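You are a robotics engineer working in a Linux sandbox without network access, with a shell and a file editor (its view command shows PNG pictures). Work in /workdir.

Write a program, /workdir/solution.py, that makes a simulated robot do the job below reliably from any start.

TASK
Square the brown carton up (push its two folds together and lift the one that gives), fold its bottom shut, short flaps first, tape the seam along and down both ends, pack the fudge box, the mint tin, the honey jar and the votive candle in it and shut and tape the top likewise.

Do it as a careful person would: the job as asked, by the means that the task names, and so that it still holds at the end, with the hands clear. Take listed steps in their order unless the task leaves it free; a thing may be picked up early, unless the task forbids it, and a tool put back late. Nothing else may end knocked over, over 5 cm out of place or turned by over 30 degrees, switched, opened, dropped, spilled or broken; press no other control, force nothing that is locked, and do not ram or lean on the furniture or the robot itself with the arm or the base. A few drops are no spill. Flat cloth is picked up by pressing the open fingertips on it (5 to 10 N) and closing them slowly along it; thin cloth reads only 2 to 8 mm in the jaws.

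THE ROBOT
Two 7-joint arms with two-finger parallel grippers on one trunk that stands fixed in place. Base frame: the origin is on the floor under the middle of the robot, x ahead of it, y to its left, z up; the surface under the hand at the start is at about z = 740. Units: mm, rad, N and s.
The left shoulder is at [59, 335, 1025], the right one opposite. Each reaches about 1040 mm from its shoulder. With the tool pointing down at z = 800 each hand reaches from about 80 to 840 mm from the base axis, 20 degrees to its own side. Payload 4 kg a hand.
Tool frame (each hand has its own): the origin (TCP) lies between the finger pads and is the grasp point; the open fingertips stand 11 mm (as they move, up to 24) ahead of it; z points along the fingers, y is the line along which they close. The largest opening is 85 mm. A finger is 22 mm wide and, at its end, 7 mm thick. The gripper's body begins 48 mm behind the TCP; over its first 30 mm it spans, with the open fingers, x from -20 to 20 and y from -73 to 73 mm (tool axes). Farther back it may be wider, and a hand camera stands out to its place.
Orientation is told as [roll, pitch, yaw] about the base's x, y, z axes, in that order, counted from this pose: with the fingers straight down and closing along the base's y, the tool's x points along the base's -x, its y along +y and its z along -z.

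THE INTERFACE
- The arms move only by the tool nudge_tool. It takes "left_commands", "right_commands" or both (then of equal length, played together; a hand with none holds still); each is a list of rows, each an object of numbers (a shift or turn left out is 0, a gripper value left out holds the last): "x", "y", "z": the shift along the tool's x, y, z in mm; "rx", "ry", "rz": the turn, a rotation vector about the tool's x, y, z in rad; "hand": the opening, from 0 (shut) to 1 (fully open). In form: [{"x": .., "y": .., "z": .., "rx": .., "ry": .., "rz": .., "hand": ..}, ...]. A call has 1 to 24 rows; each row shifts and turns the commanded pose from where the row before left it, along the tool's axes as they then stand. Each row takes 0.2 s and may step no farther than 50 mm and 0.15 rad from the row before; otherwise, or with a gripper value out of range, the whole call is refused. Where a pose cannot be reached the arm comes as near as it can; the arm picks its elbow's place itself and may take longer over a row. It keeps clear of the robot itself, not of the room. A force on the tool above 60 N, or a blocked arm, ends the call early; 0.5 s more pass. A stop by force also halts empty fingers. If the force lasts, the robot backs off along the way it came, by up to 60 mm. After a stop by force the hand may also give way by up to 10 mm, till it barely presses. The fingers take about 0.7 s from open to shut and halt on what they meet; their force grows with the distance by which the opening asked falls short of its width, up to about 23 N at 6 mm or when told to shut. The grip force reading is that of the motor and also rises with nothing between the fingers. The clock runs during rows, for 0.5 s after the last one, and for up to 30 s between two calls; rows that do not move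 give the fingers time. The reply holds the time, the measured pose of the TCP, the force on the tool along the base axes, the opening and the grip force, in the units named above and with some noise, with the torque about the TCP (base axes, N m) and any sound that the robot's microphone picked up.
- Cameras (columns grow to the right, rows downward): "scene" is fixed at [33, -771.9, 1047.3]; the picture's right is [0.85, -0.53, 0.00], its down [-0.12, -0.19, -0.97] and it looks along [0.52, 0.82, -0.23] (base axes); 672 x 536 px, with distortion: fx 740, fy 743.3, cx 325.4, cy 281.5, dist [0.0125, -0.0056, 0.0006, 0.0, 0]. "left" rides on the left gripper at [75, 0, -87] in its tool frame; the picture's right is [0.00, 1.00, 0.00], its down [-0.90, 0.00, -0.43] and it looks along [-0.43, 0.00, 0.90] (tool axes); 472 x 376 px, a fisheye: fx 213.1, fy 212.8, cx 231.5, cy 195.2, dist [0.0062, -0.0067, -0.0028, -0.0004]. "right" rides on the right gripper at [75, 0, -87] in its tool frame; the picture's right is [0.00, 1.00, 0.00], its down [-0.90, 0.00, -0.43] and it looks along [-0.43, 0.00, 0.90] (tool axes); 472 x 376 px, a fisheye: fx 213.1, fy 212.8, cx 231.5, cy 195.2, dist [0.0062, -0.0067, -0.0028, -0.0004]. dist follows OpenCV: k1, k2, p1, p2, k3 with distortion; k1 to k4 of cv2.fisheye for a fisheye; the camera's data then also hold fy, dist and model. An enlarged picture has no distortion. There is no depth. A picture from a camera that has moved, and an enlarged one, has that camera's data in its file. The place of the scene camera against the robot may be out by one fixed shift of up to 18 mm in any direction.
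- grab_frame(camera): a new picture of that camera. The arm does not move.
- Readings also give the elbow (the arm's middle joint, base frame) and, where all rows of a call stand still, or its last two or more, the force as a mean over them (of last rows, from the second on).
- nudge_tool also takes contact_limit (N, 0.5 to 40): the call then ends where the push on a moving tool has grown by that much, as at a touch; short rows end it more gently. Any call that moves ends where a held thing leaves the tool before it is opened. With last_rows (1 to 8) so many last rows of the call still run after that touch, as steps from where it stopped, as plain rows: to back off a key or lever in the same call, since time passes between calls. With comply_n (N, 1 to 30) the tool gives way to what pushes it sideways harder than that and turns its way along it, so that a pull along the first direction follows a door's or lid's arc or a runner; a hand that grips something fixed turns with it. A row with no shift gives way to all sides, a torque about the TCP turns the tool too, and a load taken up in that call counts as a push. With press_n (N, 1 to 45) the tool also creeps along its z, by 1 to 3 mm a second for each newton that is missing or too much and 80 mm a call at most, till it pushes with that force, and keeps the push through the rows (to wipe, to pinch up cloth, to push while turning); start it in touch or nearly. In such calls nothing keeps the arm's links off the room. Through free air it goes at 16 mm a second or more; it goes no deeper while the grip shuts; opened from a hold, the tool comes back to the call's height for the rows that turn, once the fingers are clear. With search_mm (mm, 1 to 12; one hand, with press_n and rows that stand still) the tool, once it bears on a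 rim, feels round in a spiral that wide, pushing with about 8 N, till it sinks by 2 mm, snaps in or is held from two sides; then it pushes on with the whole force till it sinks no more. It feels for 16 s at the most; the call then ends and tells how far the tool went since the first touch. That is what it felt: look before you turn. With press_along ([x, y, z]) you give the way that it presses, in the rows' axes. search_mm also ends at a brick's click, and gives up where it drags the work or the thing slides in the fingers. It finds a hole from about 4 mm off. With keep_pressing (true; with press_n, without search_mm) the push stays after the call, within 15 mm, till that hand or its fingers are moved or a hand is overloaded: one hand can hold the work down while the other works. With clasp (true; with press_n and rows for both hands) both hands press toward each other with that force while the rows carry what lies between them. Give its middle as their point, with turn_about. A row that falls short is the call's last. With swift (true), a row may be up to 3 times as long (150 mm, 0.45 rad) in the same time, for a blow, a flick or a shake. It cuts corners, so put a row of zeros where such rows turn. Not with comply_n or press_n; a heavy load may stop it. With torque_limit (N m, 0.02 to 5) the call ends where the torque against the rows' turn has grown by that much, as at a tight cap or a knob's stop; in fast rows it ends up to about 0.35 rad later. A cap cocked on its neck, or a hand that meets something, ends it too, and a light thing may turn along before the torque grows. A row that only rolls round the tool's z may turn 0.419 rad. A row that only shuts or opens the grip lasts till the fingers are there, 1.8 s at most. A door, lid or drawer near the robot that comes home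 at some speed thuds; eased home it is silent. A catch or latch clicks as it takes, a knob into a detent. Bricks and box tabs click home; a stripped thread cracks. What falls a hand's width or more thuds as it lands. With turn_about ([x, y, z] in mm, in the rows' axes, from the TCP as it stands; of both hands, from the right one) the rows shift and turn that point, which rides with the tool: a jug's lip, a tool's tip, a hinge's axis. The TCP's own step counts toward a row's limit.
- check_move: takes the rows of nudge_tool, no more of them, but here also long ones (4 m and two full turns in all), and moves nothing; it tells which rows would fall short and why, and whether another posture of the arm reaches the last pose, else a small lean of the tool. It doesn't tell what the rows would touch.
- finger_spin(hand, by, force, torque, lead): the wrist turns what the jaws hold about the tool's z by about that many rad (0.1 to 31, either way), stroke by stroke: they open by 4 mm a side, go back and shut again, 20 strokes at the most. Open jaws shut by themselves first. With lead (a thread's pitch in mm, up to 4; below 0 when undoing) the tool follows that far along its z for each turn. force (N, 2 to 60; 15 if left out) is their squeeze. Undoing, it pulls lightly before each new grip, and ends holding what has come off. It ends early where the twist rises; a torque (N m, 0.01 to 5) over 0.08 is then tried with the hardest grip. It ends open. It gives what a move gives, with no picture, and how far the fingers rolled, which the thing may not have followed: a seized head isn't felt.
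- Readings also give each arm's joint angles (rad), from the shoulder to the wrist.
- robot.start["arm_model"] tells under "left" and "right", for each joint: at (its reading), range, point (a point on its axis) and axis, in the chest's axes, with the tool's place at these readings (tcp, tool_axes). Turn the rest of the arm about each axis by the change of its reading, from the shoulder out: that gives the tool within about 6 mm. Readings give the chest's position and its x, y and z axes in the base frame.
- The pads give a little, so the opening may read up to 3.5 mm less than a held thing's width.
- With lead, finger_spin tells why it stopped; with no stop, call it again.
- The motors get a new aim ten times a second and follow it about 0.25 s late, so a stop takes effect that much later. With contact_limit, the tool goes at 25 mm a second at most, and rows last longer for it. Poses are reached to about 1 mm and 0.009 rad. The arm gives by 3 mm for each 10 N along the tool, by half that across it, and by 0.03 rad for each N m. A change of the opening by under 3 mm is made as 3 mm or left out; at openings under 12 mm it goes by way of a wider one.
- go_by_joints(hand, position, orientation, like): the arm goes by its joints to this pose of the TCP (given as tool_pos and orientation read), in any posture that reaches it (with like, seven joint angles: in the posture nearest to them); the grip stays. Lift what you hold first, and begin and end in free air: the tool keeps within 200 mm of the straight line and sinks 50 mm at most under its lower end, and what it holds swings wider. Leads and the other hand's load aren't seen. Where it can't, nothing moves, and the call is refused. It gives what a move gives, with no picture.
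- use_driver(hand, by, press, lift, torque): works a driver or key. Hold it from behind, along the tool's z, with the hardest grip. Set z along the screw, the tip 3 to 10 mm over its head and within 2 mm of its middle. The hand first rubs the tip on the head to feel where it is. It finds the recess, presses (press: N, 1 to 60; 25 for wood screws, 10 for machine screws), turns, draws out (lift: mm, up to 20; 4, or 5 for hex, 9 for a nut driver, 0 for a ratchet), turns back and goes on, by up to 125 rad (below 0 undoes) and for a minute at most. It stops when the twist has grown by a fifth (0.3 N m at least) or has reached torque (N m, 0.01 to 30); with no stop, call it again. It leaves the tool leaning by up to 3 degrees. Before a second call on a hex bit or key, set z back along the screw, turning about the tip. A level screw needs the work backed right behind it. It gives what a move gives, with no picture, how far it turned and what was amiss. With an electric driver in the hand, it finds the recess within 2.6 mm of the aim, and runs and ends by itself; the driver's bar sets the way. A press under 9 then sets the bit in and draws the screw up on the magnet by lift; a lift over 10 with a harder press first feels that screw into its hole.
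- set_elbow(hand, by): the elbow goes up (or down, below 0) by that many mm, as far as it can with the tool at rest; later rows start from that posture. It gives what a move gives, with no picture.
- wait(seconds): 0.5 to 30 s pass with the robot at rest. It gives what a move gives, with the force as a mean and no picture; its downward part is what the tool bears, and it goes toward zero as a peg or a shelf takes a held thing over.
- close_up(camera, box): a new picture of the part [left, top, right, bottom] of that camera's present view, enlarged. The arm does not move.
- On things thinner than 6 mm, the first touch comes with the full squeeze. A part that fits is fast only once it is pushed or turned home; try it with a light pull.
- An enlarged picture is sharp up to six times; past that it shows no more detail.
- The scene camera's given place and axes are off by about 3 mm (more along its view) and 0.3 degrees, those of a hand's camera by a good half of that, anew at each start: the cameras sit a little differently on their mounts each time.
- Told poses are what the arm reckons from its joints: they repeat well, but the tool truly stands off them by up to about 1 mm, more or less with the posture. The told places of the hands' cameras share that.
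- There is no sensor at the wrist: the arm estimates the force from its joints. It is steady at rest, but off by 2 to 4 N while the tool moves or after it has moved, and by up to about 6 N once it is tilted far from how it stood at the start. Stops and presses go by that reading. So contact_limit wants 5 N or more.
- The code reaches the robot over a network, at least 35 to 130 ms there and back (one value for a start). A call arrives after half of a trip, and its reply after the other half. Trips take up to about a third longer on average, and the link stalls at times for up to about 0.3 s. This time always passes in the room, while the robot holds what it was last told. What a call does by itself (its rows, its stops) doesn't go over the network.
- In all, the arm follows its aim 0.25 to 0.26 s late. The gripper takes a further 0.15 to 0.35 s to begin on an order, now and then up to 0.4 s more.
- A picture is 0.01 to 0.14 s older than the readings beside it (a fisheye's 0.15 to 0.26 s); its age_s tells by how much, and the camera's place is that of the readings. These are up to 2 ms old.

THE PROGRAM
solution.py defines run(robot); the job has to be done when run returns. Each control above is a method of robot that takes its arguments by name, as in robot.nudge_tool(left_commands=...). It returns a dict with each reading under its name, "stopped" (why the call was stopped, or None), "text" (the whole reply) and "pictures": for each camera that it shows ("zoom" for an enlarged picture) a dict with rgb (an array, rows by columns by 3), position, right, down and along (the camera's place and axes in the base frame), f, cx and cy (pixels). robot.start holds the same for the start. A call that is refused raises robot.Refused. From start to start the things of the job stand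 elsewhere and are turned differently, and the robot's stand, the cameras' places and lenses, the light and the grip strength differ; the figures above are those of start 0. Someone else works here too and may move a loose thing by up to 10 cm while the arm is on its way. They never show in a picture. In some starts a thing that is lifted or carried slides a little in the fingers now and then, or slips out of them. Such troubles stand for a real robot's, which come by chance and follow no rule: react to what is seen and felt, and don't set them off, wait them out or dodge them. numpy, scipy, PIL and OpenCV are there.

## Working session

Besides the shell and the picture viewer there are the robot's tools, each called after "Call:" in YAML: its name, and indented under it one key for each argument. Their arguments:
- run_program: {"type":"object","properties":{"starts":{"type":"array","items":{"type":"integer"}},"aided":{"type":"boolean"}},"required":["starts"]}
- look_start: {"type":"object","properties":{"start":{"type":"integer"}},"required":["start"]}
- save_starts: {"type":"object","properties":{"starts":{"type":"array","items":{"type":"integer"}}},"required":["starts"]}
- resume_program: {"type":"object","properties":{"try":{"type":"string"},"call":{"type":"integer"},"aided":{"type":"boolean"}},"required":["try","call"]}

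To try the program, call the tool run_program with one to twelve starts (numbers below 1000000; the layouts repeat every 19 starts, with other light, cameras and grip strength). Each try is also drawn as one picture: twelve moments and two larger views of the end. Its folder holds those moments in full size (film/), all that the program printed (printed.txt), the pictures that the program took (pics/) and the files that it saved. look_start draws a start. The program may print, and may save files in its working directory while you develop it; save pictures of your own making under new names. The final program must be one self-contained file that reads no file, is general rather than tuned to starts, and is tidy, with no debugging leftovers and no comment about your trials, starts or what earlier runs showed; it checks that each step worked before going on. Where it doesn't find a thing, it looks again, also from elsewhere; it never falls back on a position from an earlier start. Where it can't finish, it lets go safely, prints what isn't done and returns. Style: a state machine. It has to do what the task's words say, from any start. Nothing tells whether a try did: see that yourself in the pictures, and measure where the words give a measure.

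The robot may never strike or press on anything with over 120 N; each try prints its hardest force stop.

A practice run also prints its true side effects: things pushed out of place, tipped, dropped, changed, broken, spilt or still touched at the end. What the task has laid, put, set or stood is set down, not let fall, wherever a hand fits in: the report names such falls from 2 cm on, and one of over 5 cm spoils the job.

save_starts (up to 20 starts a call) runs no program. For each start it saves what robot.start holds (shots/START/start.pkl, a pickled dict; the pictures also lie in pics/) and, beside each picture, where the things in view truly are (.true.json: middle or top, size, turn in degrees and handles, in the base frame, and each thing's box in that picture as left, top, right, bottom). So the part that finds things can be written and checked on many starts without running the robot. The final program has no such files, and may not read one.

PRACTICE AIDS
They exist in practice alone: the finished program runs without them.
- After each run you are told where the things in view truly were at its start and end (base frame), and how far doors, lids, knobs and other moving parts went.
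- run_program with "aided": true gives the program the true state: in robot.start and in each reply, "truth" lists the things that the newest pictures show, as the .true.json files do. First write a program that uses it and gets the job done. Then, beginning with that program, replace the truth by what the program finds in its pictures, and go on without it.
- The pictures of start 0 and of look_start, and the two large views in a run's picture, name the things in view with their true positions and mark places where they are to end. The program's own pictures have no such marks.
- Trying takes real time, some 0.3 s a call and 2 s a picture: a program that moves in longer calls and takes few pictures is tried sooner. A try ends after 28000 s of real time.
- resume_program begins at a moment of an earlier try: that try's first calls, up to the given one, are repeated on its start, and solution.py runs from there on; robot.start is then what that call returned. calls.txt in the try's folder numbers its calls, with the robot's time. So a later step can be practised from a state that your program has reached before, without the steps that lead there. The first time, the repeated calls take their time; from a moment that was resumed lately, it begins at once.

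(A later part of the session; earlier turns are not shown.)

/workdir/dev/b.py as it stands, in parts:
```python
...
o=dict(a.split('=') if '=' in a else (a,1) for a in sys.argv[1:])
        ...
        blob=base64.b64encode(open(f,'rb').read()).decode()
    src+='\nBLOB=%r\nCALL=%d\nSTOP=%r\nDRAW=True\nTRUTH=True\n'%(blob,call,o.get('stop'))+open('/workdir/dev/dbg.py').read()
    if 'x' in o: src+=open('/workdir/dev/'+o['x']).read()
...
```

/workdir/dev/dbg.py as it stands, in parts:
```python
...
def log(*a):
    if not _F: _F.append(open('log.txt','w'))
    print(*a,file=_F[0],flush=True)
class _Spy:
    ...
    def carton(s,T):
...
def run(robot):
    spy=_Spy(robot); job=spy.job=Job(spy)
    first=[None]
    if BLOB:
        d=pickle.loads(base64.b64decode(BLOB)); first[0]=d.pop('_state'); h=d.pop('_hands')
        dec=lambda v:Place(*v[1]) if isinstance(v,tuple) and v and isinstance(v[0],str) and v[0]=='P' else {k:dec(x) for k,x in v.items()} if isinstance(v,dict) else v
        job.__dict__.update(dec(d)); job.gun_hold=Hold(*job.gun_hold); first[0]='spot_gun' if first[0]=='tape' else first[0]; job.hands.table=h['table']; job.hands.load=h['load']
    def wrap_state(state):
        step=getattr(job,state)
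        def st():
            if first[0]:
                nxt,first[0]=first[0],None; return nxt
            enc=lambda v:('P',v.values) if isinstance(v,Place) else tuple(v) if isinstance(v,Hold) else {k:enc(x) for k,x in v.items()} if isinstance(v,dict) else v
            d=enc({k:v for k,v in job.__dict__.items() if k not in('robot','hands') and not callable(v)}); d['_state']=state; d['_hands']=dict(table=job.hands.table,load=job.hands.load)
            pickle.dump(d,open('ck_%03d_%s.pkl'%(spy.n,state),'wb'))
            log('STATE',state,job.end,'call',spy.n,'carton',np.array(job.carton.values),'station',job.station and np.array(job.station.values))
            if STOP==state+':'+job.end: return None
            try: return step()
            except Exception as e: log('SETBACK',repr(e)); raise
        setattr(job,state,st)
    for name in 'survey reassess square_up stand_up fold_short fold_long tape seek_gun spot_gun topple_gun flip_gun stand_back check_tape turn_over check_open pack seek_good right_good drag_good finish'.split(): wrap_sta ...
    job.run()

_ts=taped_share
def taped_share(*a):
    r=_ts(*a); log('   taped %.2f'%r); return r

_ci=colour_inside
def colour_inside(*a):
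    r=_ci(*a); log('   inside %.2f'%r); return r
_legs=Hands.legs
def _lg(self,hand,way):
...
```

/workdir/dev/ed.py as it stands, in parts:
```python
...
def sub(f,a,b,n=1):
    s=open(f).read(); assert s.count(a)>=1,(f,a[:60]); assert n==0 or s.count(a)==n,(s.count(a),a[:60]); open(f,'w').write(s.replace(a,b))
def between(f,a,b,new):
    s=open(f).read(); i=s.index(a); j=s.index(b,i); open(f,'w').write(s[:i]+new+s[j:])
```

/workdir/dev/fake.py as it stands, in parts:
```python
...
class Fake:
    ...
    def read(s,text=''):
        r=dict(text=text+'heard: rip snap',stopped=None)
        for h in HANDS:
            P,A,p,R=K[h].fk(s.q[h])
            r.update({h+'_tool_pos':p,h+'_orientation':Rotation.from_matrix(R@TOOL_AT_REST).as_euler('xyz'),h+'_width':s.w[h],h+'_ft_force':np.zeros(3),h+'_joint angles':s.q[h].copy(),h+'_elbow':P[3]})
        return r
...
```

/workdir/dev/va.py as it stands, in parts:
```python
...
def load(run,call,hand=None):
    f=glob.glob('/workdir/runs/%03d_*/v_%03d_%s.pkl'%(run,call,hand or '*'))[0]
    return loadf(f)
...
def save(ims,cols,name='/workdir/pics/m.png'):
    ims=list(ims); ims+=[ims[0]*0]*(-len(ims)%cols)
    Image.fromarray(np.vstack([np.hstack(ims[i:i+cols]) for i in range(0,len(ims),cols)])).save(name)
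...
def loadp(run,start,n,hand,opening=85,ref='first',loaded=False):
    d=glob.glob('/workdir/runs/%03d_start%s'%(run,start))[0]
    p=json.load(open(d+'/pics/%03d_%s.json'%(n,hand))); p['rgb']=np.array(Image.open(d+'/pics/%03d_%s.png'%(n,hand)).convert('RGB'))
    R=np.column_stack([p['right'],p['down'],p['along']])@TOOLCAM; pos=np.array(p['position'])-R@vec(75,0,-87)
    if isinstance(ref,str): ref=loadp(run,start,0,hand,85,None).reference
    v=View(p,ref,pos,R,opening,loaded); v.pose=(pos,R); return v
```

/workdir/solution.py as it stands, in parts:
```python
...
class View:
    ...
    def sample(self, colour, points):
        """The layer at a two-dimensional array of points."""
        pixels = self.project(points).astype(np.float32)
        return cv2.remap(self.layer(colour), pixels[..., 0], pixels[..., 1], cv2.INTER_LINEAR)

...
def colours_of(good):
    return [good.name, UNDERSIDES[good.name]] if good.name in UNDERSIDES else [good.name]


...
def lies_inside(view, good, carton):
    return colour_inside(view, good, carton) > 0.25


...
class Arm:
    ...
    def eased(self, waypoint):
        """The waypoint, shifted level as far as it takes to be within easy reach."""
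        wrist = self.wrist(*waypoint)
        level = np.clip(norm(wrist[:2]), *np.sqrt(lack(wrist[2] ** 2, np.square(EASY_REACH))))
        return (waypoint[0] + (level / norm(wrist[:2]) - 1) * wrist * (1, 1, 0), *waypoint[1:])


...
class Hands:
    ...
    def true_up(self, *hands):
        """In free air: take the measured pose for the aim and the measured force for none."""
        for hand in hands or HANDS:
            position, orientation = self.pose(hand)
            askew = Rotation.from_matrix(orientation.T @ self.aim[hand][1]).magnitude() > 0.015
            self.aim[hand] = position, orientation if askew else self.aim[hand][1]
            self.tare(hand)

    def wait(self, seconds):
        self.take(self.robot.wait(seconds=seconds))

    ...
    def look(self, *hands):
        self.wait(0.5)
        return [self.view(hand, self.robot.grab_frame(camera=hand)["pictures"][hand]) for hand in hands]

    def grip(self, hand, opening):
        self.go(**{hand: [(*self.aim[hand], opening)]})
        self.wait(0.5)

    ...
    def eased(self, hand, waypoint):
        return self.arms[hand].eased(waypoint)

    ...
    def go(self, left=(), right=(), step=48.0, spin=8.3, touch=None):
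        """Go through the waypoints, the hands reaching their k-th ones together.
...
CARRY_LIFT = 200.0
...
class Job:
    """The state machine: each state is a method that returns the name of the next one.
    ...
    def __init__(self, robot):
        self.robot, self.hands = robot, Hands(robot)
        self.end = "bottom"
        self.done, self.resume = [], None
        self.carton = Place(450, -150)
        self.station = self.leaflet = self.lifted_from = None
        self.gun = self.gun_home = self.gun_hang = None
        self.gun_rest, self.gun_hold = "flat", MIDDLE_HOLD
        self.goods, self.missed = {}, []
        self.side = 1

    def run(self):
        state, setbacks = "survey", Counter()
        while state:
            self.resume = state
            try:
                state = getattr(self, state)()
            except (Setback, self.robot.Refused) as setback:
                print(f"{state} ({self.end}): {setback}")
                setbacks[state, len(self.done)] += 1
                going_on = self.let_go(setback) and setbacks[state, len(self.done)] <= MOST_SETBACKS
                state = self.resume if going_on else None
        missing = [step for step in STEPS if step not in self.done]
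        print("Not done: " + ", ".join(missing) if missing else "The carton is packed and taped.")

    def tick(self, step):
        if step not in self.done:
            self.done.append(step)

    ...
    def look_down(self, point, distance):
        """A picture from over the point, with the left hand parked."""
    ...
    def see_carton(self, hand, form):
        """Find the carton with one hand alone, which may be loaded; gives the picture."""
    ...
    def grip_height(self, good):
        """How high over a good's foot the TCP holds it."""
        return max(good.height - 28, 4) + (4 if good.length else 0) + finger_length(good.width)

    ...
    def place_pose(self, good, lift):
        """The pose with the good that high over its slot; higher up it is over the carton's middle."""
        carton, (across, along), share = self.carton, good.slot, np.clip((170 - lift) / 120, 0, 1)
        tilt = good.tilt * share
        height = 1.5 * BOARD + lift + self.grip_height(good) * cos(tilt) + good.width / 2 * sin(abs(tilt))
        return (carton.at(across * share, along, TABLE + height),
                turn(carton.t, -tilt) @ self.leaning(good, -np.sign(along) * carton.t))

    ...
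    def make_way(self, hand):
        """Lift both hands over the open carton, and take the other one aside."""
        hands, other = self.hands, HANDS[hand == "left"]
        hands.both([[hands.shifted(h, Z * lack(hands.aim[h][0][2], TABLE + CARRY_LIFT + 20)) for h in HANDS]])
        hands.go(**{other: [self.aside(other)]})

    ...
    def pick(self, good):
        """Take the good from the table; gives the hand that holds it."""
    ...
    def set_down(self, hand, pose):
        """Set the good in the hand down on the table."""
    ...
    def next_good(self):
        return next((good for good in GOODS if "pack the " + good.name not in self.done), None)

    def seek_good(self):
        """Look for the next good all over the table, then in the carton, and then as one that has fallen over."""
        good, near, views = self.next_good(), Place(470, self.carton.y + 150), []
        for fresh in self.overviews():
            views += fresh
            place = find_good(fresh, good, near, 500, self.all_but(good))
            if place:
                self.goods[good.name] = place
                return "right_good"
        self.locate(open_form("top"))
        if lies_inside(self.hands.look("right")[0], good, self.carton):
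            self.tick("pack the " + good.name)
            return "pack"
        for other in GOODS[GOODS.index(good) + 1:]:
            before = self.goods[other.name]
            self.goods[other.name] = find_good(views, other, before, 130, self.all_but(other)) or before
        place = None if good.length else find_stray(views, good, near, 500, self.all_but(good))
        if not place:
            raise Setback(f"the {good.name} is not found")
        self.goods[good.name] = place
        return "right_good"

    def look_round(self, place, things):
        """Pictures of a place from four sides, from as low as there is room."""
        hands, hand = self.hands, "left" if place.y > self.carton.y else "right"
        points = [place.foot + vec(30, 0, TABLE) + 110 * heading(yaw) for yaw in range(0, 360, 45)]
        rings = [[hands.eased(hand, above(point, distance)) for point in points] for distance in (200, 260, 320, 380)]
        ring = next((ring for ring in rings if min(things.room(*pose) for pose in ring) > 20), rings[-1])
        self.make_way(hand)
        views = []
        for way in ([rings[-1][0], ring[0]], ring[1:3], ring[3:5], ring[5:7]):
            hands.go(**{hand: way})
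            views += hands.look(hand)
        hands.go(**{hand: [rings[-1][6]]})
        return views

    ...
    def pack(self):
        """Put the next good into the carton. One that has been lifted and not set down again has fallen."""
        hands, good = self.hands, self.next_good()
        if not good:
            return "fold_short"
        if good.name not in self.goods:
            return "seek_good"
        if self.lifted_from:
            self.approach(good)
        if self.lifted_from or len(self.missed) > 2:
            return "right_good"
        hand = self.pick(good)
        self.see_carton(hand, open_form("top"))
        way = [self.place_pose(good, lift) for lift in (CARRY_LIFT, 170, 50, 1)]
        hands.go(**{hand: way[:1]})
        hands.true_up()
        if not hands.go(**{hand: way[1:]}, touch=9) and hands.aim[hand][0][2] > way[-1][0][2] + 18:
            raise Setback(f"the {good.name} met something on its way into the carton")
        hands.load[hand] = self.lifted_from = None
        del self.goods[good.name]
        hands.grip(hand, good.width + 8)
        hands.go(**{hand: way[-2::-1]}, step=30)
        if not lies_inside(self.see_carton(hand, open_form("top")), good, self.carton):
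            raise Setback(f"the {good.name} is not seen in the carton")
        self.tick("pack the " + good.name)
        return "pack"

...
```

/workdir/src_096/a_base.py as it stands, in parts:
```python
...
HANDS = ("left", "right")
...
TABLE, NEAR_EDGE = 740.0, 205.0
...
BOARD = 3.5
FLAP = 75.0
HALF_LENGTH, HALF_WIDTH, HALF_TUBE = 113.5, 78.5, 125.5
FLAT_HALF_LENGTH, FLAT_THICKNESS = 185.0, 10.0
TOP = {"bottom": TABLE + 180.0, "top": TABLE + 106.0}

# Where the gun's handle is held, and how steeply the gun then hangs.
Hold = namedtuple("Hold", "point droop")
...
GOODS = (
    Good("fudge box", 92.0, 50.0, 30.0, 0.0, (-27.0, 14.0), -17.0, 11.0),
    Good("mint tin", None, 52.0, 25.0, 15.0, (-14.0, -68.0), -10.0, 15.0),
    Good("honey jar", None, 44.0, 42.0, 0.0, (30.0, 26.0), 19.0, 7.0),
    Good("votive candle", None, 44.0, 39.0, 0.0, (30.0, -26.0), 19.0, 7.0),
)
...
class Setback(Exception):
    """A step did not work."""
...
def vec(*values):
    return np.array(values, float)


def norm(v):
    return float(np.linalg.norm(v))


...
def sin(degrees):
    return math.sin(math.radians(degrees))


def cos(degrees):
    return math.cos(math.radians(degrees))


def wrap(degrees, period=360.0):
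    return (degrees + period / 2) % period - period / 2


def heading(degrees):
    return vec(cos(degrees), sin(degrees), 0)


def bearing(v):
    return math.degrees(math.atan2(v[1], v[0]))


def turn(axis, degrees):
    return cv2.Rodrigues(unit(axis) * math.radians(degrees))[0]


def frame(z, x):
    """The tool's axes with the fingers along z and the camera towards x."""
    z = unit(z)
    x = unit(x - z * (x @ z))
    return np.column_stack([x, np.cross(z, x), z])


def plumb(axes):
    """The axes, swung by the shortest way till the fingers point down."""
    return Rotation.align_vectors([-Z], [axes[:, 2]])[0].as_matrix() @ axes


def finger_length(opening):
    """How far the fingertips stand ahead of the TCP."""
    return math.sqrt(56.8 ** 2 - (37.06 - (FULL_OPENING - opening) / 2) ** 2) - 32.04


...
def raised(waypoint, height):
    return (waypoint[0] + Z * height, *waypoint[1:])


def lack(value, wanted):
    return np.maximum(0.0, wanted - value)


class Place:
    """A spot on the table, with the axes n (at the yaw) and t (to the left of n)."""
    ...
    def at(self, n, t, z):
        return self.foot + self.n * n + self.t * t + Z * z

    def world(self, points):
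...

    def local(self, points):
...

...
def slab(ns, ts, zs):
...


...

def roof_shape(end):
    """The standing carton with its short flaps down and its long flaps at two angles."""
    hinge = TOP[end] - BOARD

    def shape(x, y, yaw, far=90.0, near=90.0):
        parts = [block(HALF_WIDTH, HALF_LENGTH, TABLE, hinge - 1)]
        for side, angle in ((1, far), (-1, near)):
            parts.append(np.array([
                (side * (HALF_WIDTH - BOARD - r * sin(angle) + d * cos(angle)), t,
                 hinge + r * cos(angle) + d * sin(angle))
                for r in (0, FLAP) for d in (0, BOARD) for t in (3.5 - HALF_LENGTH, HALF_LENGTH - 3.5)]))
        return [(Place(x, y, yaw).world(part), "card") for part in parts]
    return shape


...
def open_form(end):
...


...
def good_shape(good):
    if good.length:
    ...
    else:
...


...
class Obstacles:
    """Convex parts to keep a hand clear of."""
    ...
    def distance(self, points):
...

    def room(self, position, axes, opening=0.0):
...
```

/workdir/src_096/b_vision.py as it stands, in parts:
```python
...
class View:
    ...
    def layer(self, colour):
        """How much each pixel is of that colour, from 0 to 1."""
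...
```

```bash
cd /workdir/dev; cp /workdir/pics/m.png /workdir/pics/m97.png; python3 - <<'E'
exec(open('/workdir/dev/va.py').read())
import glob,json
# colour statistics inside the carton, and "not card" as seen from the looking pose
ims=[]
for k in (214,197,209,207,201,213):
    run=97 if k>203 else 96
    d=glob.glob('/workdir/runs/%03d_start%s'%(run,k))[0]
    P=[(f,json.load(open(f))['position']) for f in sorted(glob.glob(d+'/pics/*_right.json'))]
    f=[f for f,p in P if abs(p[2]-1127.5)<3][-1]; n=int(f.split('/')[-1][:3])
    v=loadp(run,k,n,'right')
    crop=lambda a:cv2.resize(a[40:170,150:320],None,fx=2,fy=2,interpolation=cv2.INTER_CUBIC)
    g=lambda a:np.dstack([np.clip(a*255,0,255).astype(np.uint8)]*3)
    ims.append(np.hstack([crop(np.clip(v.picture['rgb']*1.7,0,255).astype(np.uint8)),crop(g(v.layer('not card'))),crop(g((v.ratios[...,2]+2.5)/3))]))
    fl=v.ratios[95:110,205:235].reshape(-1,3); print(k,n,np.median(fl,0),fl.std(0))
save(ims[:4],1)
E
```

```text
214 381 [ 0.5   0.25 -1.66] [0.11 0.19 0.46]
197 319 [ 0.48  0.31 -1.76] [0.05 0.12 0.26]
209 308 [ 0.54  0.38 -2.13] [0.1  0.17 0.37]
207 318 [ 0.53  0.42 -2.1 ] [0.08 0.19 0.37]
201 314 [ 0.48  0.32 -2.  ] [0.07 0.16 0.37]
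213 341 [ 0.51  0.28 -1.95] [0.07 0.21 0.45]
```

View /workdir/pics/m.png

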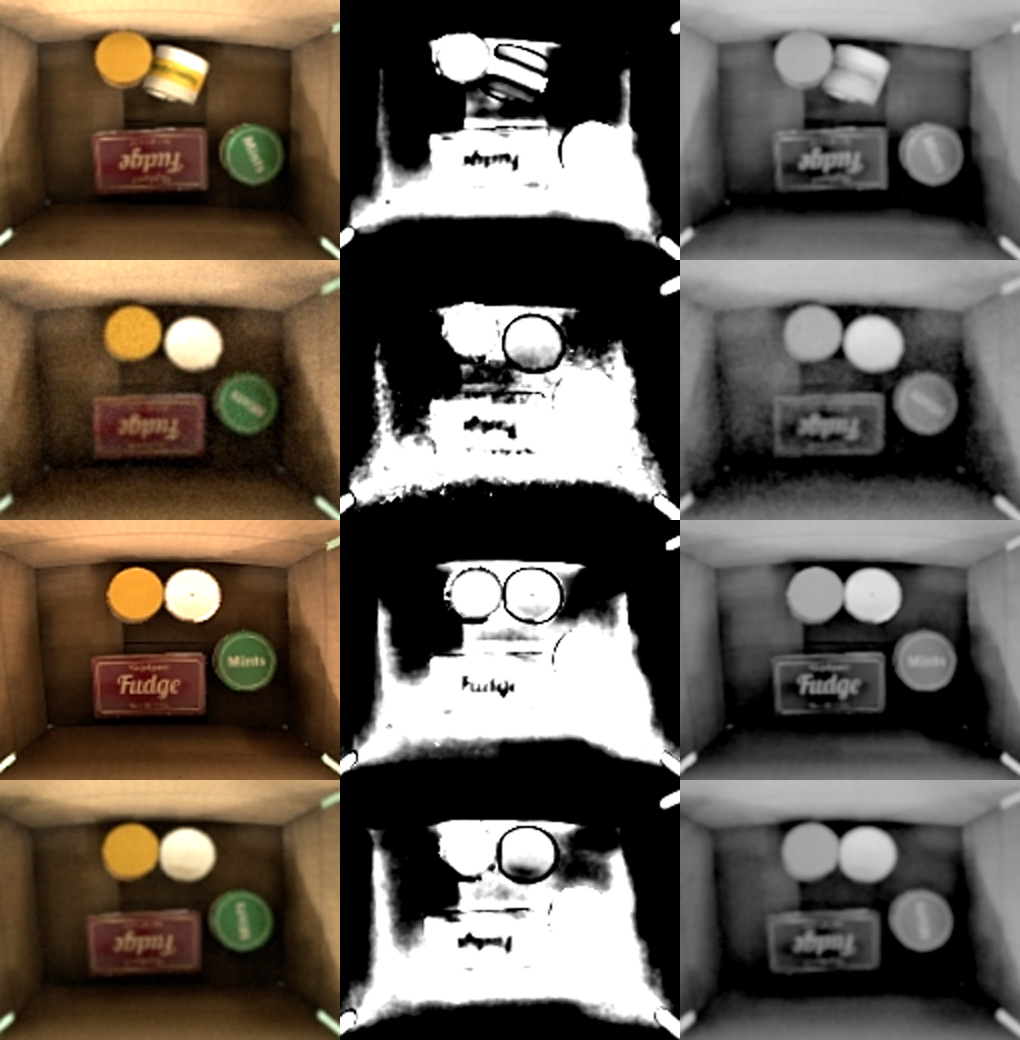

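```bash
cd /workdir/dev; cat > e98.py <<'E'
from ed import *
between(B,'def colour_inside','def taped_share','''def find_inside(view, good, carton):
    """The middle and the long way of the good's colour over the carton's floor, or None if it is not there."""
    grid = carton.world(slab(range(-70, 71, 2), range(-104, 105, 2), (FLOOR + good.height,))).reshape(71, -1, 3)
    shares = np.max([view.sample(colour, grid) for colour in colours_of(good)], axis=0) * view.sample("seen", grid)
    patches = cv2.blur(shares, (15, 15), borderType=cv2.BORDER_CONSTANT)
    if patches.max() < 0.25:
        return None
    peak = grid[np.unravel_index(patches.argmax(), patches.shape)]
    near = np.linalg.norm(grid - peak, axis=-1) < (good.length or good.width)
    points = grid[near & (shares > 0.5 * patches.max())][:, :2].astype(np.float32)
    return Place(*points.mean(axis=0), bearing(np.linalg.eigh(np.cov(points.T))[1][:, 1]))


''')
sub(A,'''TOP = {"bottom": TABLE + 180.0, "top": TABLE + 106.0}
''','''TOP = {"bottom": TABLE + 180.0, "top": TABLE + 106.0}
FLOOR = TABLE + 1.5 * BOARD
''')
sub(A,'''def roof_shape(end):''','''def wall_parts(carton):
    """The open carton's walls and flaps as they stand about a hand in it."""
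    half_n, half_t, zs = HALF_WIDTH - BOARD, HALF_LENGTH - BOARD, (TABLE, TOP["top"] + FLAP - BOARD)
    return [(carton.world(slab(ns, ts, zs)), "card") for s in (1, -1)
            for ns, ts in (((s * half_n, s * 200), (-200, 200)), ((-200, 200), (s * half_t, s * 200)))]


def roof_shape(end):''')
sub(D,'''        height = 1.5 * BOARD + lift + self.grip_height(good) * cos(tilt) + good.width / 2 * sin(abs(tilt))
        return (carton.at(across * share, along, TABLE + height),''','''        height = lift + self.grip_height(good) * cos(tilt) + good.width / 2 * sin(abs(tilt))
        return (carton.at(across * share, along, FLOOR + height),''')
sub(D,'''        if lies_inside(self.hands.look("right")[0], good, self.carton):
            self.tick("pack the " + good.name)
            return "pack"
''','''        if find_inside(self.hands.look("right")[0], good, self.carton):
            if self.lifted_from and len(self.missed) < 5:
                return "retrieve_good"
            self.fallen_in += [good.name] if self.lifted_from else []
            self.lifted_from, self.missed = None, []
            self.tick("pack the " + good.name)
            return "pack"
''')
sub(D,'if not lies_inside(self.see_carton','if not find_inside(self.see_carton')
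sub(D,'self.goods, self.missed = {}, []','self.goods, self.missed, self.fallen_in = {}, [], []')
sub(D,'''        print("Not done: "''','''        missing += [f"set the {name} down (it fell into the carton)" for name in self.fallen_in]
        print("Not done: "''')
sub(D,'''    def look_round(self''','''    def grasp_inside(self, good, place, packed):
        """The hand, the yaw and the waypoint at a good in the carton that keep best clear of all else in it."""
        walls, others = Obstacles(wall_parts(self.carton)), Obstacles(packed + wall_parts(self.carton))
        under = [points[:, 2].max() for points, _ in packed
                 if Obstacles([(points, None)]).distance(place.at(0, 0, FLOOR + 16)[None])[0] < -5]
        foot, opening = max([FLOOR, *under]), good.width + 20

        def pose(yaw, tilt, lean):
            axes = turn(heading(yaw), tilt) @ frame(heading(yaw) * sin(lean) - Z * cos(lean), heading(yaw))
            height = finger_length(good.width) * cos(lean) + opening / 2 * sin(abs(tilt)) + 11 * sin(abs(lean)) + 6
            return place.at(0, 0, foot + height) + heading(yaw) * sin(lean) * (good.height / 2 - height), axes, opening

        def cost(grasp):
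            yaw, tilt, lean = grasp
            askew = abs(wrap(yaw - place.yaw, 180)) if good.length else 0
            misses = sum(abs(wrap(yaw - tried)) < 30 for tried in self.missed[1:])
            return (lack(walls.room(*pose(*grasp)), 4) + lack(others.room(*pose(*grasp)), 0)
                    + abs(tilt) * 8 / good.height + abs(lean) / 10 + askew ** 2 / 60 + 8 * misses)

        def strain(choice):
            arm, waypoint = self.hands.arms[choice[0]], pose(*choice[1])
            roll = abs(arm.roll(waypoint[0], plumb(waypoint[1])) - arm.middle_roll)
            way = [waypoint, raised(waypoint, CARRY_LIFT), self.lifted_from]
            return cost(choice[1]) + 2 * arm.strain(way) + lack(140, roll) / 3
        angles = range(-28, 29, 7)
        grasps = [min(product([self.carton.yaw + yaw], angles, angles), key=cost) for yaw in range(0, 360, 15)]
        hand, grasp = min(product(HANDS, grasps), key=strain)
        return hand, grasp, pose(*grasp)

    def retrieve_good(self):
        """Take the next good, which has fallen into the carton, out again and set it on the table."""
        hands, good, self.resume = self.hands, self.next_good(), "seek_good"
        view = self.see_carton("right", open_form("top"))
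        places = {other: find_inside(view, other, self.carton) for other in GOODS[:GOODS.index(good) + 1]}
        place = places.pop(good)
        place = place and find_inside(self.look_down(place.at(0, 0, TABLE), 330)[0], good, self.carton)
        if not place:
            raise Setback(f"the {good.name} is not seen in the carton")
        packed = [part for other, at in places.items() if at for part in good_shape(other)(*at.values)]
        hand, (yaw, _, lean), pose = self.grasp_inside(good, place, packed)
        self.missed.append(yaw)
        self.make_way(hand)
        hands.go(**{hand: [hands.eased(hand, (pose[0] + Z * 280, plumb(pose[1]), pose[2])), raised(pose, CARRY_LIFT)]})
        hands.true_up()
        if not hands.go(**{hand: [pose]}, touch=8) and hands.aim[hand][0][2] > pose[0][2] + good.height:
            raise Setback(f"the fingers met something over the {good.name}")
        hands.grip(hand, 0)
        if hands.opening(hand) < 20:
            raise Setback(f"the fingers did not shut on the {good.name}")
        spot, camera = self.lifted_from[0], plumb(self.lifted_from[1])[:, 0]
        self.lifted_from = (vec(*spot[:2], TABLE + finger_length(hands.opening(hand)) + 4),
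                            frame(camera * sin(lean) - Z * cos(lean), camera))
        hands.load[hand] = good.name
        hands.go(**{hand: [raised(pose[:2], 40), raised(pose[:2], CARRY_LIFT + 20)]}, step=30)
        self.set_down(hand, self.lifted_from)
        self.goods[good.name], self.missed = Place(*spot[:2], bearing(camera)), []
        return "right_good"

    def look_round(self''')
sub('/workdir/dev/dbg.py','''_ci=colour_inside
def colour_inside(*a):
    r=_ci(*a); log('   inside %.2f'%r); return r
''','')
sub('/workdir/dev/dbg.py','seek_good right_good','seek_good retrieve_good right_good')
E
python3 e98.py; grep -n "def plumb" -A4 ../src/a_base.py; grep -n "def finger_length" -A14 ../src/a_base.py; grep -n "def frame" -A6 ../src/a_base.py
cat > xdrop.py <<'E'

# ---- practice only: let the goods fall into the carton
USE_TRUTH=True
_pack=Job.pack; _dropped=set(); _J=[None]
def _dp(self):
    good=self.next_good(); H=self.hands; _J[0]=self
    if good and good.name not in _dropped and good.name in self.goods and not self.lifted_from and len(self.missed)<3:
        hand=self.pick(good); _dropped.add(good.name); rng=np.random.default_rng(int(self.goods[good.name].x*1001))
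        self.see_carton(hand,open_form('top')); lift=float(rng.uniform(60,210))
        H.go(**{hand:[self.place_pose(good,l) for l in (CARRY_LIFT,max(170,lift),lift)]})
        H.grip(hand,good.width+8); H.load[hand]=None; H.wait(1); H.grip(hand,0); log('   DROP',good.name,'%.0f'%lift)
        raise Setback('dropped the '+good.name)
    return _pack(self)
Job.pack=_dp
_fi=find_inside
def find_inside(view,good,carton):
    r=_fi(view,good,carton); T=_J[0].robot.T.get(good.name) if _J[0] else None
    if T:
        c=np.array(T['centre'],float); l=carton.local(c); inside=abs(l[0])<75 and abs(l[1])<110
        log('   INSIDE',good.name,'true',l-Z*TABLE,'yaw %.0f tilt %s'%(wrap(T['yaw']-carton.yaw),T.get('tilt')),'err',r and (r.foot-c)[:2],r and '%.0f'%wrap(r.yaw-T['yaw'],180))
        if USE_TRUTH and inside: return Place(c[0],c[1],T['yaw'])
    return r
_gi=Job.grasp_inside
def _gi2(self,good,place,packed):
    r=_gi(self,good,place,packed); log('   GRASP',good.name,r[0],'yaw %.0f tilt %d lean %d'%(wrap(r[1][0]-self.carton.yaw),*r[1][1:]),'walls %.0f'%Obstacles(wall_parts(self.carton)).room(*r[2]),'others %.0f'%(Obstacles(packed).room(*r[2]) if packed else 99),'z %.0f'%(r[2][0][2]-TABLE)); return r
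Job.grasp_inside=_gi2
E
python3 b.py stop=fold_short:top x=xdrop.py; python3 - <<'E'
import pickle,glob,time
exec(open('/workdir/solution.py').read())
class R: pass
r=R(); r.start=pickle.load(open('/workdir/shots/1000/start.pkl','rb'))
j=Job(r); j.carton=Place(430,-200,1); j.missed=[0]; j.lifted_from=(vec(400,100,770),frame(-Z,X))
for g,n,t,y in ((0,0,10,80),(0,-20,10,60),(0,0,0,10),(1,0,-60,0),(1,45,-80,0),(2,10,20,0),(2,50,20,0),(3,30,-20,0),(3,50,-60,0),(3,-25,10,0)):
    packed=[p for o in GOODS[:g] for p in good_shape(o)(*j.carton.at(*o.slot,0)[:2],90)]
    t0=time.time(); h,a,p=_gi(j,GOODS[g],Place(*j.carton.at(n,t,0)[:2],y),packed)
    print(GOODS[g].name,n,t,h,a,'walls %.0f'%Obstacles(wall_parts(j.carton)).room(*p),'others %.0f'%(Obstacles(packed).room(*p) if packed else 99),p[0]-Z*TABLE,'%.1fs'%(time.time()-t0))
E
```

```text
141:def plumb(axes):
142-    """The axes, swung by the shortest way till the fingers point down."""
143-    return Rotation.align_vectors([-Z], [axes[:, 2]])[0].as_matrix() @ axes
144-
145-
146:def finger_length(opening):
147-    """How far the fingertips stand ahead of the TCP."""
148-    return math.sqrt(56.8 ** 2 - (37.06 - (FULL_OPENING - opening) / 2) ** 2) - 32.04
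149-
150-
151-def tip_at(point, axes, opening=0.0):
152-    """The waypoint that has the fingertips at the point."""
153-    return point - axes[:, 2] * finger_length(opening), axes, opening
154-
155-
156-def raised(waypoint, height):
157-    return (waypoint[0] + Z * height, *waypoint[1:])
158-
159-
160-def lack(value, wanted):
134:def frame(z, x):
135-    """The tool's axes with the fingers along z and the camera towards x."""
136-    z = unit(z)
137-    x = unit(x - z * (x @ z))
138-    return np.column_stack([x, np.cross(z, x), z])
139-
140-
fudge box 0 10 left (256.0, 0, 0) walls 5 others 99 [ 429.8 -190.    32.5] 0.4s
fudge box -20 10 left (241.0, -7, 7) walls 4 others 99 [ 410.9 -188.5   38. ] 0.4s
fudge box 0 0 left (31.0, 0, 7) walls -3 others 99 [ 428.6 -200.8   33.7] 0.4s
mint tin 0 -60 right (91.0, 0, -14) walls 3 others 8 [ 431.  -256.    34.2] 0.4s
mint tin 45 -80 left (316.0, 0, 28) walls -5 others 39 [ 470.6 -273.6   34.9] 0.4s
honey jar 10 20 right (61.0, 7, 21) walls 4 others -3 [ 437.3 -184.1   39.9] 0.4s
honey jar 50 20 right (151.0, -14, -7) walls -6 others 17 [ 477.9 -178.2   42.5] 0.4s
votive candle 30 -20 left (46.0, -21, 7) walls 3 others -1 [ 458.5 -221.4   46.2] 0.4s
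votive candle 50 -60 left (211.0, 14, -7) walls -6 others 11 [ 479.2 -260.2   42.5] 0.5s
votive candle -25 10 left (46.0, 0, -14) walls 3 others 12 [ 406.6 -188.6   60.3] 0.4s
```

Call:
run_program:
  starts: [191,193,194,195,196,197,198,199]
  aided: true

```text
start 191: the program ran to its end; ended at 1089 s after 691 calls; force stops 0; side effects: favor fudge was dropped, not set down; favor mints was dropped, not set down; fudge box was let fall 21 cm into its place; mint tin was let fall 10 cm into its place; picture: runs/098_start191/film.png
truly, at the start (base frame, mm): brown carton middle [387.0, -66.0, 742.0], turned -114.0 degrees; fudge box middle [497.0, 124.0, 755.0], turned 94.0 degrees; brown carton inside top [347.0, -48.0, 818.0], turned -114.0 degrees; mint tin middle [487.0, 236.0, 752.0], turned 107.0 degrees; honey jar middle [610.0, 76.0, 761.0], turned 104.0 degrees; votive candle middle [394.0, 161.0, 759.0], turned -100.0 degrees; brown carton back top flap middle [408.0, -239.0, 751.0], turned to 0.0 degrees (shut 90.0, open 0.0); brown carton front top flap middle [469.0, -102.0, 742.0], turned to 0.0 degrees (shut 90.0, open 0.0); brown carton left top flap middle [479.0, -69.0, 748.0], turned to 0.0 degrees (shut 90.0, open 0.0); brown carton back wall middle [326.0, -203.0, 751.0], turned to 178.0 degrees (shut 90.0, open 0.0); leaflet middle [761.0, -134.0, 873.0], turned -90.0 degrees; brown carton left wall middle [402.0, -34.0, 748.0], turned to 2.0 degrees (shut 90.0, open 0.0); brown carton back bottom flap middle [245.0, -167.0, 751.0], turned to 0.0 degrees (shut 90.0, open 0.0); brown carton right bottom flap middle [235.0, -201.0, 744.0], turned to -0.0 degrees (shut 90.0, open 0.0); green tape gun middle [423.0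, -517.0, 769.0], turned 9.0 degrees; brown carton front bottom flap middle [306.0, -30.0, 742.0], turned to 0.0 degrees (shut 90.0, open 0.0)
truly, at the end (base frame, mm): brown carton middle [516.0, -196.0, 792.0], turned -90.0 degrees; fudge box middle [408.0, -186.0, 761.0], turned -91.0 degrees; mint tin middle [428.0, -265.0, 760.0], turned -131.0 degrees; honey jar middle [610.0, 76.0, 761.0], turned 104.0 degrees; votive candle middle [394.0, 161.0, 759.0], turned -100.0 degrees; brown carton left top flap middle [440.0, -87.0, 877.0], turned to 0.0 degrees (shut 90.0, open 0.0); brown carton left wall middle [440.0, -87.0, 792.0], turned to 87.4 degrees (shut 90.0, open 0.0); brown carton right top flap middle [438.0, -311.0, 877.0], turned to -0.0 degrees (shut 90.0, open 0.0); green tape gun middle [424.0, -519.0, 769.0], turned 8.0 degrees; brown carton left bottom flap middle [441.0, -125.0, 746.0], turned to 89.9 degrees (shut 90.0, open 0.0); brown carton right wall middle [438.0, -311.0, 792.0], turned to 87.4 degrees (shut 90.0, open 0.0); brown carton back top flap middle [363.0, -201.0, 881.0], turned to 0.9 degrees (shut 90.0, open 0.0); brown carton front top flap middle [515.0, -196.0, 881.0], turned to 0.5 degrees (shut 90.0, open 0.0); brown carton back wall middle [362.0, -201.0, 792.0], turned to 92.6 degrees (shut 90.0, open 0.0)
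truly, parts that move: brown carton back top flap turns from 90 (shut) to 0 (open) degrees: 0 at the start, 0 to 1.9 on the way, 0.9 at the end; brown carton front top flap turns from 90 (shut) to 0 (open) degrees: 0 at the start, 0 to 1 on the way, 0.5 at the end; brown carton left top flap turns from 90 (shut) to 0 (open) degrees: 0 at the start, 0 to 0 on the way, 0 at the end; brown carton back wall turns from 90 (shut) to 0 (open) degrees: 178 at the start, 45 to 178 on the way, 92.6 at the end; brown carton left wall turns from 90 (shut) to 0 (open) degrees: 2 at the start, 2 to 135 on the way, 87.4 at the end; brown carton back bottom flap turns from 90 (shut) to 0 (open) degrees: 0 at the start, 0 to 90.4 on the way, 90.2 at the end; brown carton right bottom flap turns from 90 (shut) to 0 (open) degrees: -0 at the start, -0 to 152.7 on the way, 89.9 at the end; brown carton front bottom flap turns from 90 (shut) to 0 (open) degrees: 0 at the start, 0 to 90.3 on the way, 90.2 at the end
tape (bottom): the tape gun slipped out of the right hand
spot_gun (bottom): the tape gun does not lie where it did
pack (top): dropped the fudge box
pack (top): the fudge box is not where it was
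pack (top): dropped the mint tin
pack (top): the mint tin is not where it was
pack (top): the mint tin is not where it was
pack (top): the mint tin is not where it was
drag_good (top): the finger has not met the mint tin
pack (top): the mint tin is not where it was
pack (top): the mint tin is not where it was
pack (top): the mint tin is not where it was
drag_good (top): the finger has not met the mint tin
pack (top): the mint tin is not where it was
pack (top): the mint tin is not where it was
Not done: pack the mint tin, pack the honey jar, pack the votive candle, fold the top shut, tape the top

start 193: the program ran to its end; ended at 1261 s after 844 calls; force stops 0; side effects: favor honey was dropped, not set down; favor fudge was dropped, not set down; favor mints was dropped, not set down; favor candle was dropped, not set down; fudge box was let fall 18 cm into its place; mint tin was let fall 19 cm into its place; picture: runs/098_start193/film.png
truly, at the start (base frame, mm): brown carton middle [392.0, -100.0, 742.0], turned -86.0 degrees; fudge box middle [490.0, 198.0, 755.0], turned 110.0 degrees; brown carton inside top [348.0, -103.0, 818.0], turned -86.0 degrees; mint tin middle [384.0, 156.0, 752.0], turned -149.0 degrees; honey jar middle [376.0, 245.0, 761.0], turned 41.0 degrees; votive candle middle [620.0, 64.0, 759.0], turned -145.0 degrees; brown carton back top flap middle [492.0, -242.0, 751.0], turned to 0.0 degrees (shut 90.0, open 0.0); brown carton right top flap middle [491.0, -278.0, 744.0], turned to -0.0 degrees (shut 90.0, open 0.0); brown carton back wall middle [403.0, -249.0, 751.0], turned to 178.0 degrees (shut 90.0, open 0.0); brown carton front top flap middle [481.0, -93.0, 742.0], turned to 0.0 degrees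 (shut 90.0, open 0.0); brown carton right wall middle [406.0, -284.0, 744.0], turned to 2.0 degrees (shut 90.0, open 0.0); brown carton left top flap middle [474.0, -58.0, 748.0], turned to 0.0 degrees (shut 90.0, open 0.0); brown carton left wall middle [389.0, -64.0, 748.0], turned to 2.0 degrees (shut 90.0, open 0.0); brown carton back bottom flap middle [315.0, -256.0, 751.0], turned to 0.0 degrees (shut 90.0, open 0.0); brown carton right bottom flap middle [321.0, -290.0, 744.0], turned to -0.0 degrees (shut 90.0, open 0.0); brown carton front bottom flap middle [303.0, -106.0, 742.0], turned to 0.0 degrees (shut 90.0, open 0.0)
truly, at the end (base frame, mm): brown carton middle [516.0, -194.0, 792.0], turned -90.0 degrees; fudge box middle [408.0, -183.0, 761.0], turned 90.0 degrees; brown carton inside top [440.0, -193.0, 748.0], turned -90.0 degrees; mint tin middle [424.0, -268.0, 760.0], turned -11.0 degrees; honey jar middle [484.0, -194.0, 766.0], turned 105.0 degrees; votive candle middle [488.0, -283.0, 767.0], turned 26.0 degrees; brown carton back top flap middle [363.0, -199.0, 881.0], turned to 0.4 degrees (shut 90.0, open 0.0); brown carton left top flap middle [440.0, -85.0, 877.0], turned to 0.0 degrees (shut 90.0, open 0.0); brown carton right top flap middle [439.0, -308.0, 877.0], turned to 1.3 degrees (shut 90.0, open 0.0); brown carton front top flap middle [517.0, -194.0, 881.0], turned to -0.8 degrees (shut 90.0, open 0.0); brown carton back wall middle [363.0, -199.0, 792.0], turned to 92.6 degrees (shut 90.0, open 0.0); brown carton left wall middle [440.0, -85.0, 792.0], turned to 87.4 degrees (shut 90.0, open 0.0); brown carton right wall middle [439.0, -309.0, 792.0], turned to 87.4 degrees (shut 90.0, open 0.0); brown carton back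 bottom flap middle [401.0, -200.0, 742.0], turned to 90.0 degrees (shut 90.0, open 0.0); brown carton right bottom flap middle [438.0, -270.0, 746.0], turned to 89.8 degrees (shut 90.0, open 0.0); brown carton left bottom flap middle [442.0, -123.0, 746.0], turned to 89.8 degrees (shut 90.0, open 0.0)
truly, parts that move: brown carton back top flap turns from 90 (shut) to 0 (open) degrees: 0 at the start, 0 to 1.9 on the way, 0.4 at the end; brown carton right top flap turns from 90 (shut) to 0 (open) degrees: -0 at the start, -1.5 to 1.5 on the way, 1.3 at the end; brown carton back wall turns from 90 (shut) to 0 (open) degrees: 178 at the start, 45 to 178 on the way, 92.6 at the end; brown carton front top flap turns from 90 (shut) to 0 (open) degrees: 0 at the start, -1.5 to 2.3 on the way, -0.8 at the end; brown carton right wall turns from 90 (shut) to 0 (open) degrees: 2 at the start, 2 to 135 on the way, 87.4 at the end; brown carton left top flap turns from 90 (shut) to 0 (open) degrees: 0 at the start, 0 to 0 on the way, 0 at the end; brown carton left wall turns from 90 (shut) to 0 (open) degrees: 2 at the start, 2 to 135 on the way, 87.4 at the end; brown carton back bottom flap turns from 90 (shut) to 0 (open) degrees: 0 at the start, 0 to 90.4 on the way, 90 at the end
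pack (top): dropped the fudge box
pack (top): the fudge box is not where it was
pack (top): dropped the mint tin
pack (top): the mint tin is not where it was
pack (top): dropped the honey jar
pack (top): the honey jar is not where it was
retrieve_good (top): the fingers met something over the honey jar
retrieve_good (top): the fingers met something over the honey jar
retrieve_good (top): the fingers met something over the honey jar
retrieve_good (top): the fingers met something over the honey jar
pack (top): dropped the votive candle
pack (top): the votive candle is not where it was
retrieve_good (top): the fingers met something over the votive candle
retrieve_good (top): the fingers met something over the votive candle
retrieve_good (top): the fingers met something over the votive candle
retrieve_good (top): the fingers met something over the votive candle
Not done: fold the top shut, tape the top, set the honey jar down (it fell into the carton), set the votive candle down (it fell into the carton)

start 194: the program ran to its end; ended at 1205 s after 759 calls; force stops 0; side effects: favor candle was dropped, not set down; favor fudge was dropped, not set down; favor mints was dropped, not set down; favor honey was dropped, not set down; fudge box was let fall 20 cm into its place; mint tin was let fall 17 cm into its place; picture: runs/098_start194/film.png
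truly, at the start (base frame, mm): brown carton middle [374.0, -35.0, 742.0], turned -92.0 degrees; fudge box middle [603.0, 212.0, 755.0], turned 156.0 degrees; brown carton inside top [330.0, -33.0, 818.0], turned -92.0 degrees; mint tin middle [361.0, 170.0, 752.0], turned -12.0 degrees; honey jar middle [269.0, 194.0, 761.0], turned -107.0 degrees; votive candle middle [381.0, 281.0, 759.0], turned 18.0 degrees; leaflet middle [671.0, -88.0, 873.0], turned -92.0 degrees; brown carton left top flap middle [460.0, -3.0, 748.0], turned to 0.0 degrees (shut 90.0, open 0.0); brown carton front top flap middle [463.0, -38.0, 742.0], turned to 0.0 degrees (shut 90.0, open 0.0); brown carton back top flap middle [458.0, -188.0, 751.0], turned to 0.0 degrees (shut 90.0, open 0.0); brown carton left wall middle [375.0, 0.0, 748.0], turned to 2.0 degrees (shut 90.0, open 0.0); brown carton back wall middle [369.0, -185.0, 751.0], turned to 178.0 degrees (shut 90.0, open 0.0); brown carton left bottom flap middle [291.0, 3.0, 748.0], turned to 0.0 degrees (shut 90.0, open 0.0); brown carton front bottom flap middle [286.0, -32.0, 742.0], turned to 0.0 degrees (shut 90.0, open 0.0); brown carton back bottom flap middle [281.0, -182.0, 751.0], turned to 0.0 degrees (shut 90.0, open 0.0); green tape gun middle [415.0, -397.0, 769.0], turned -4.0 degrees
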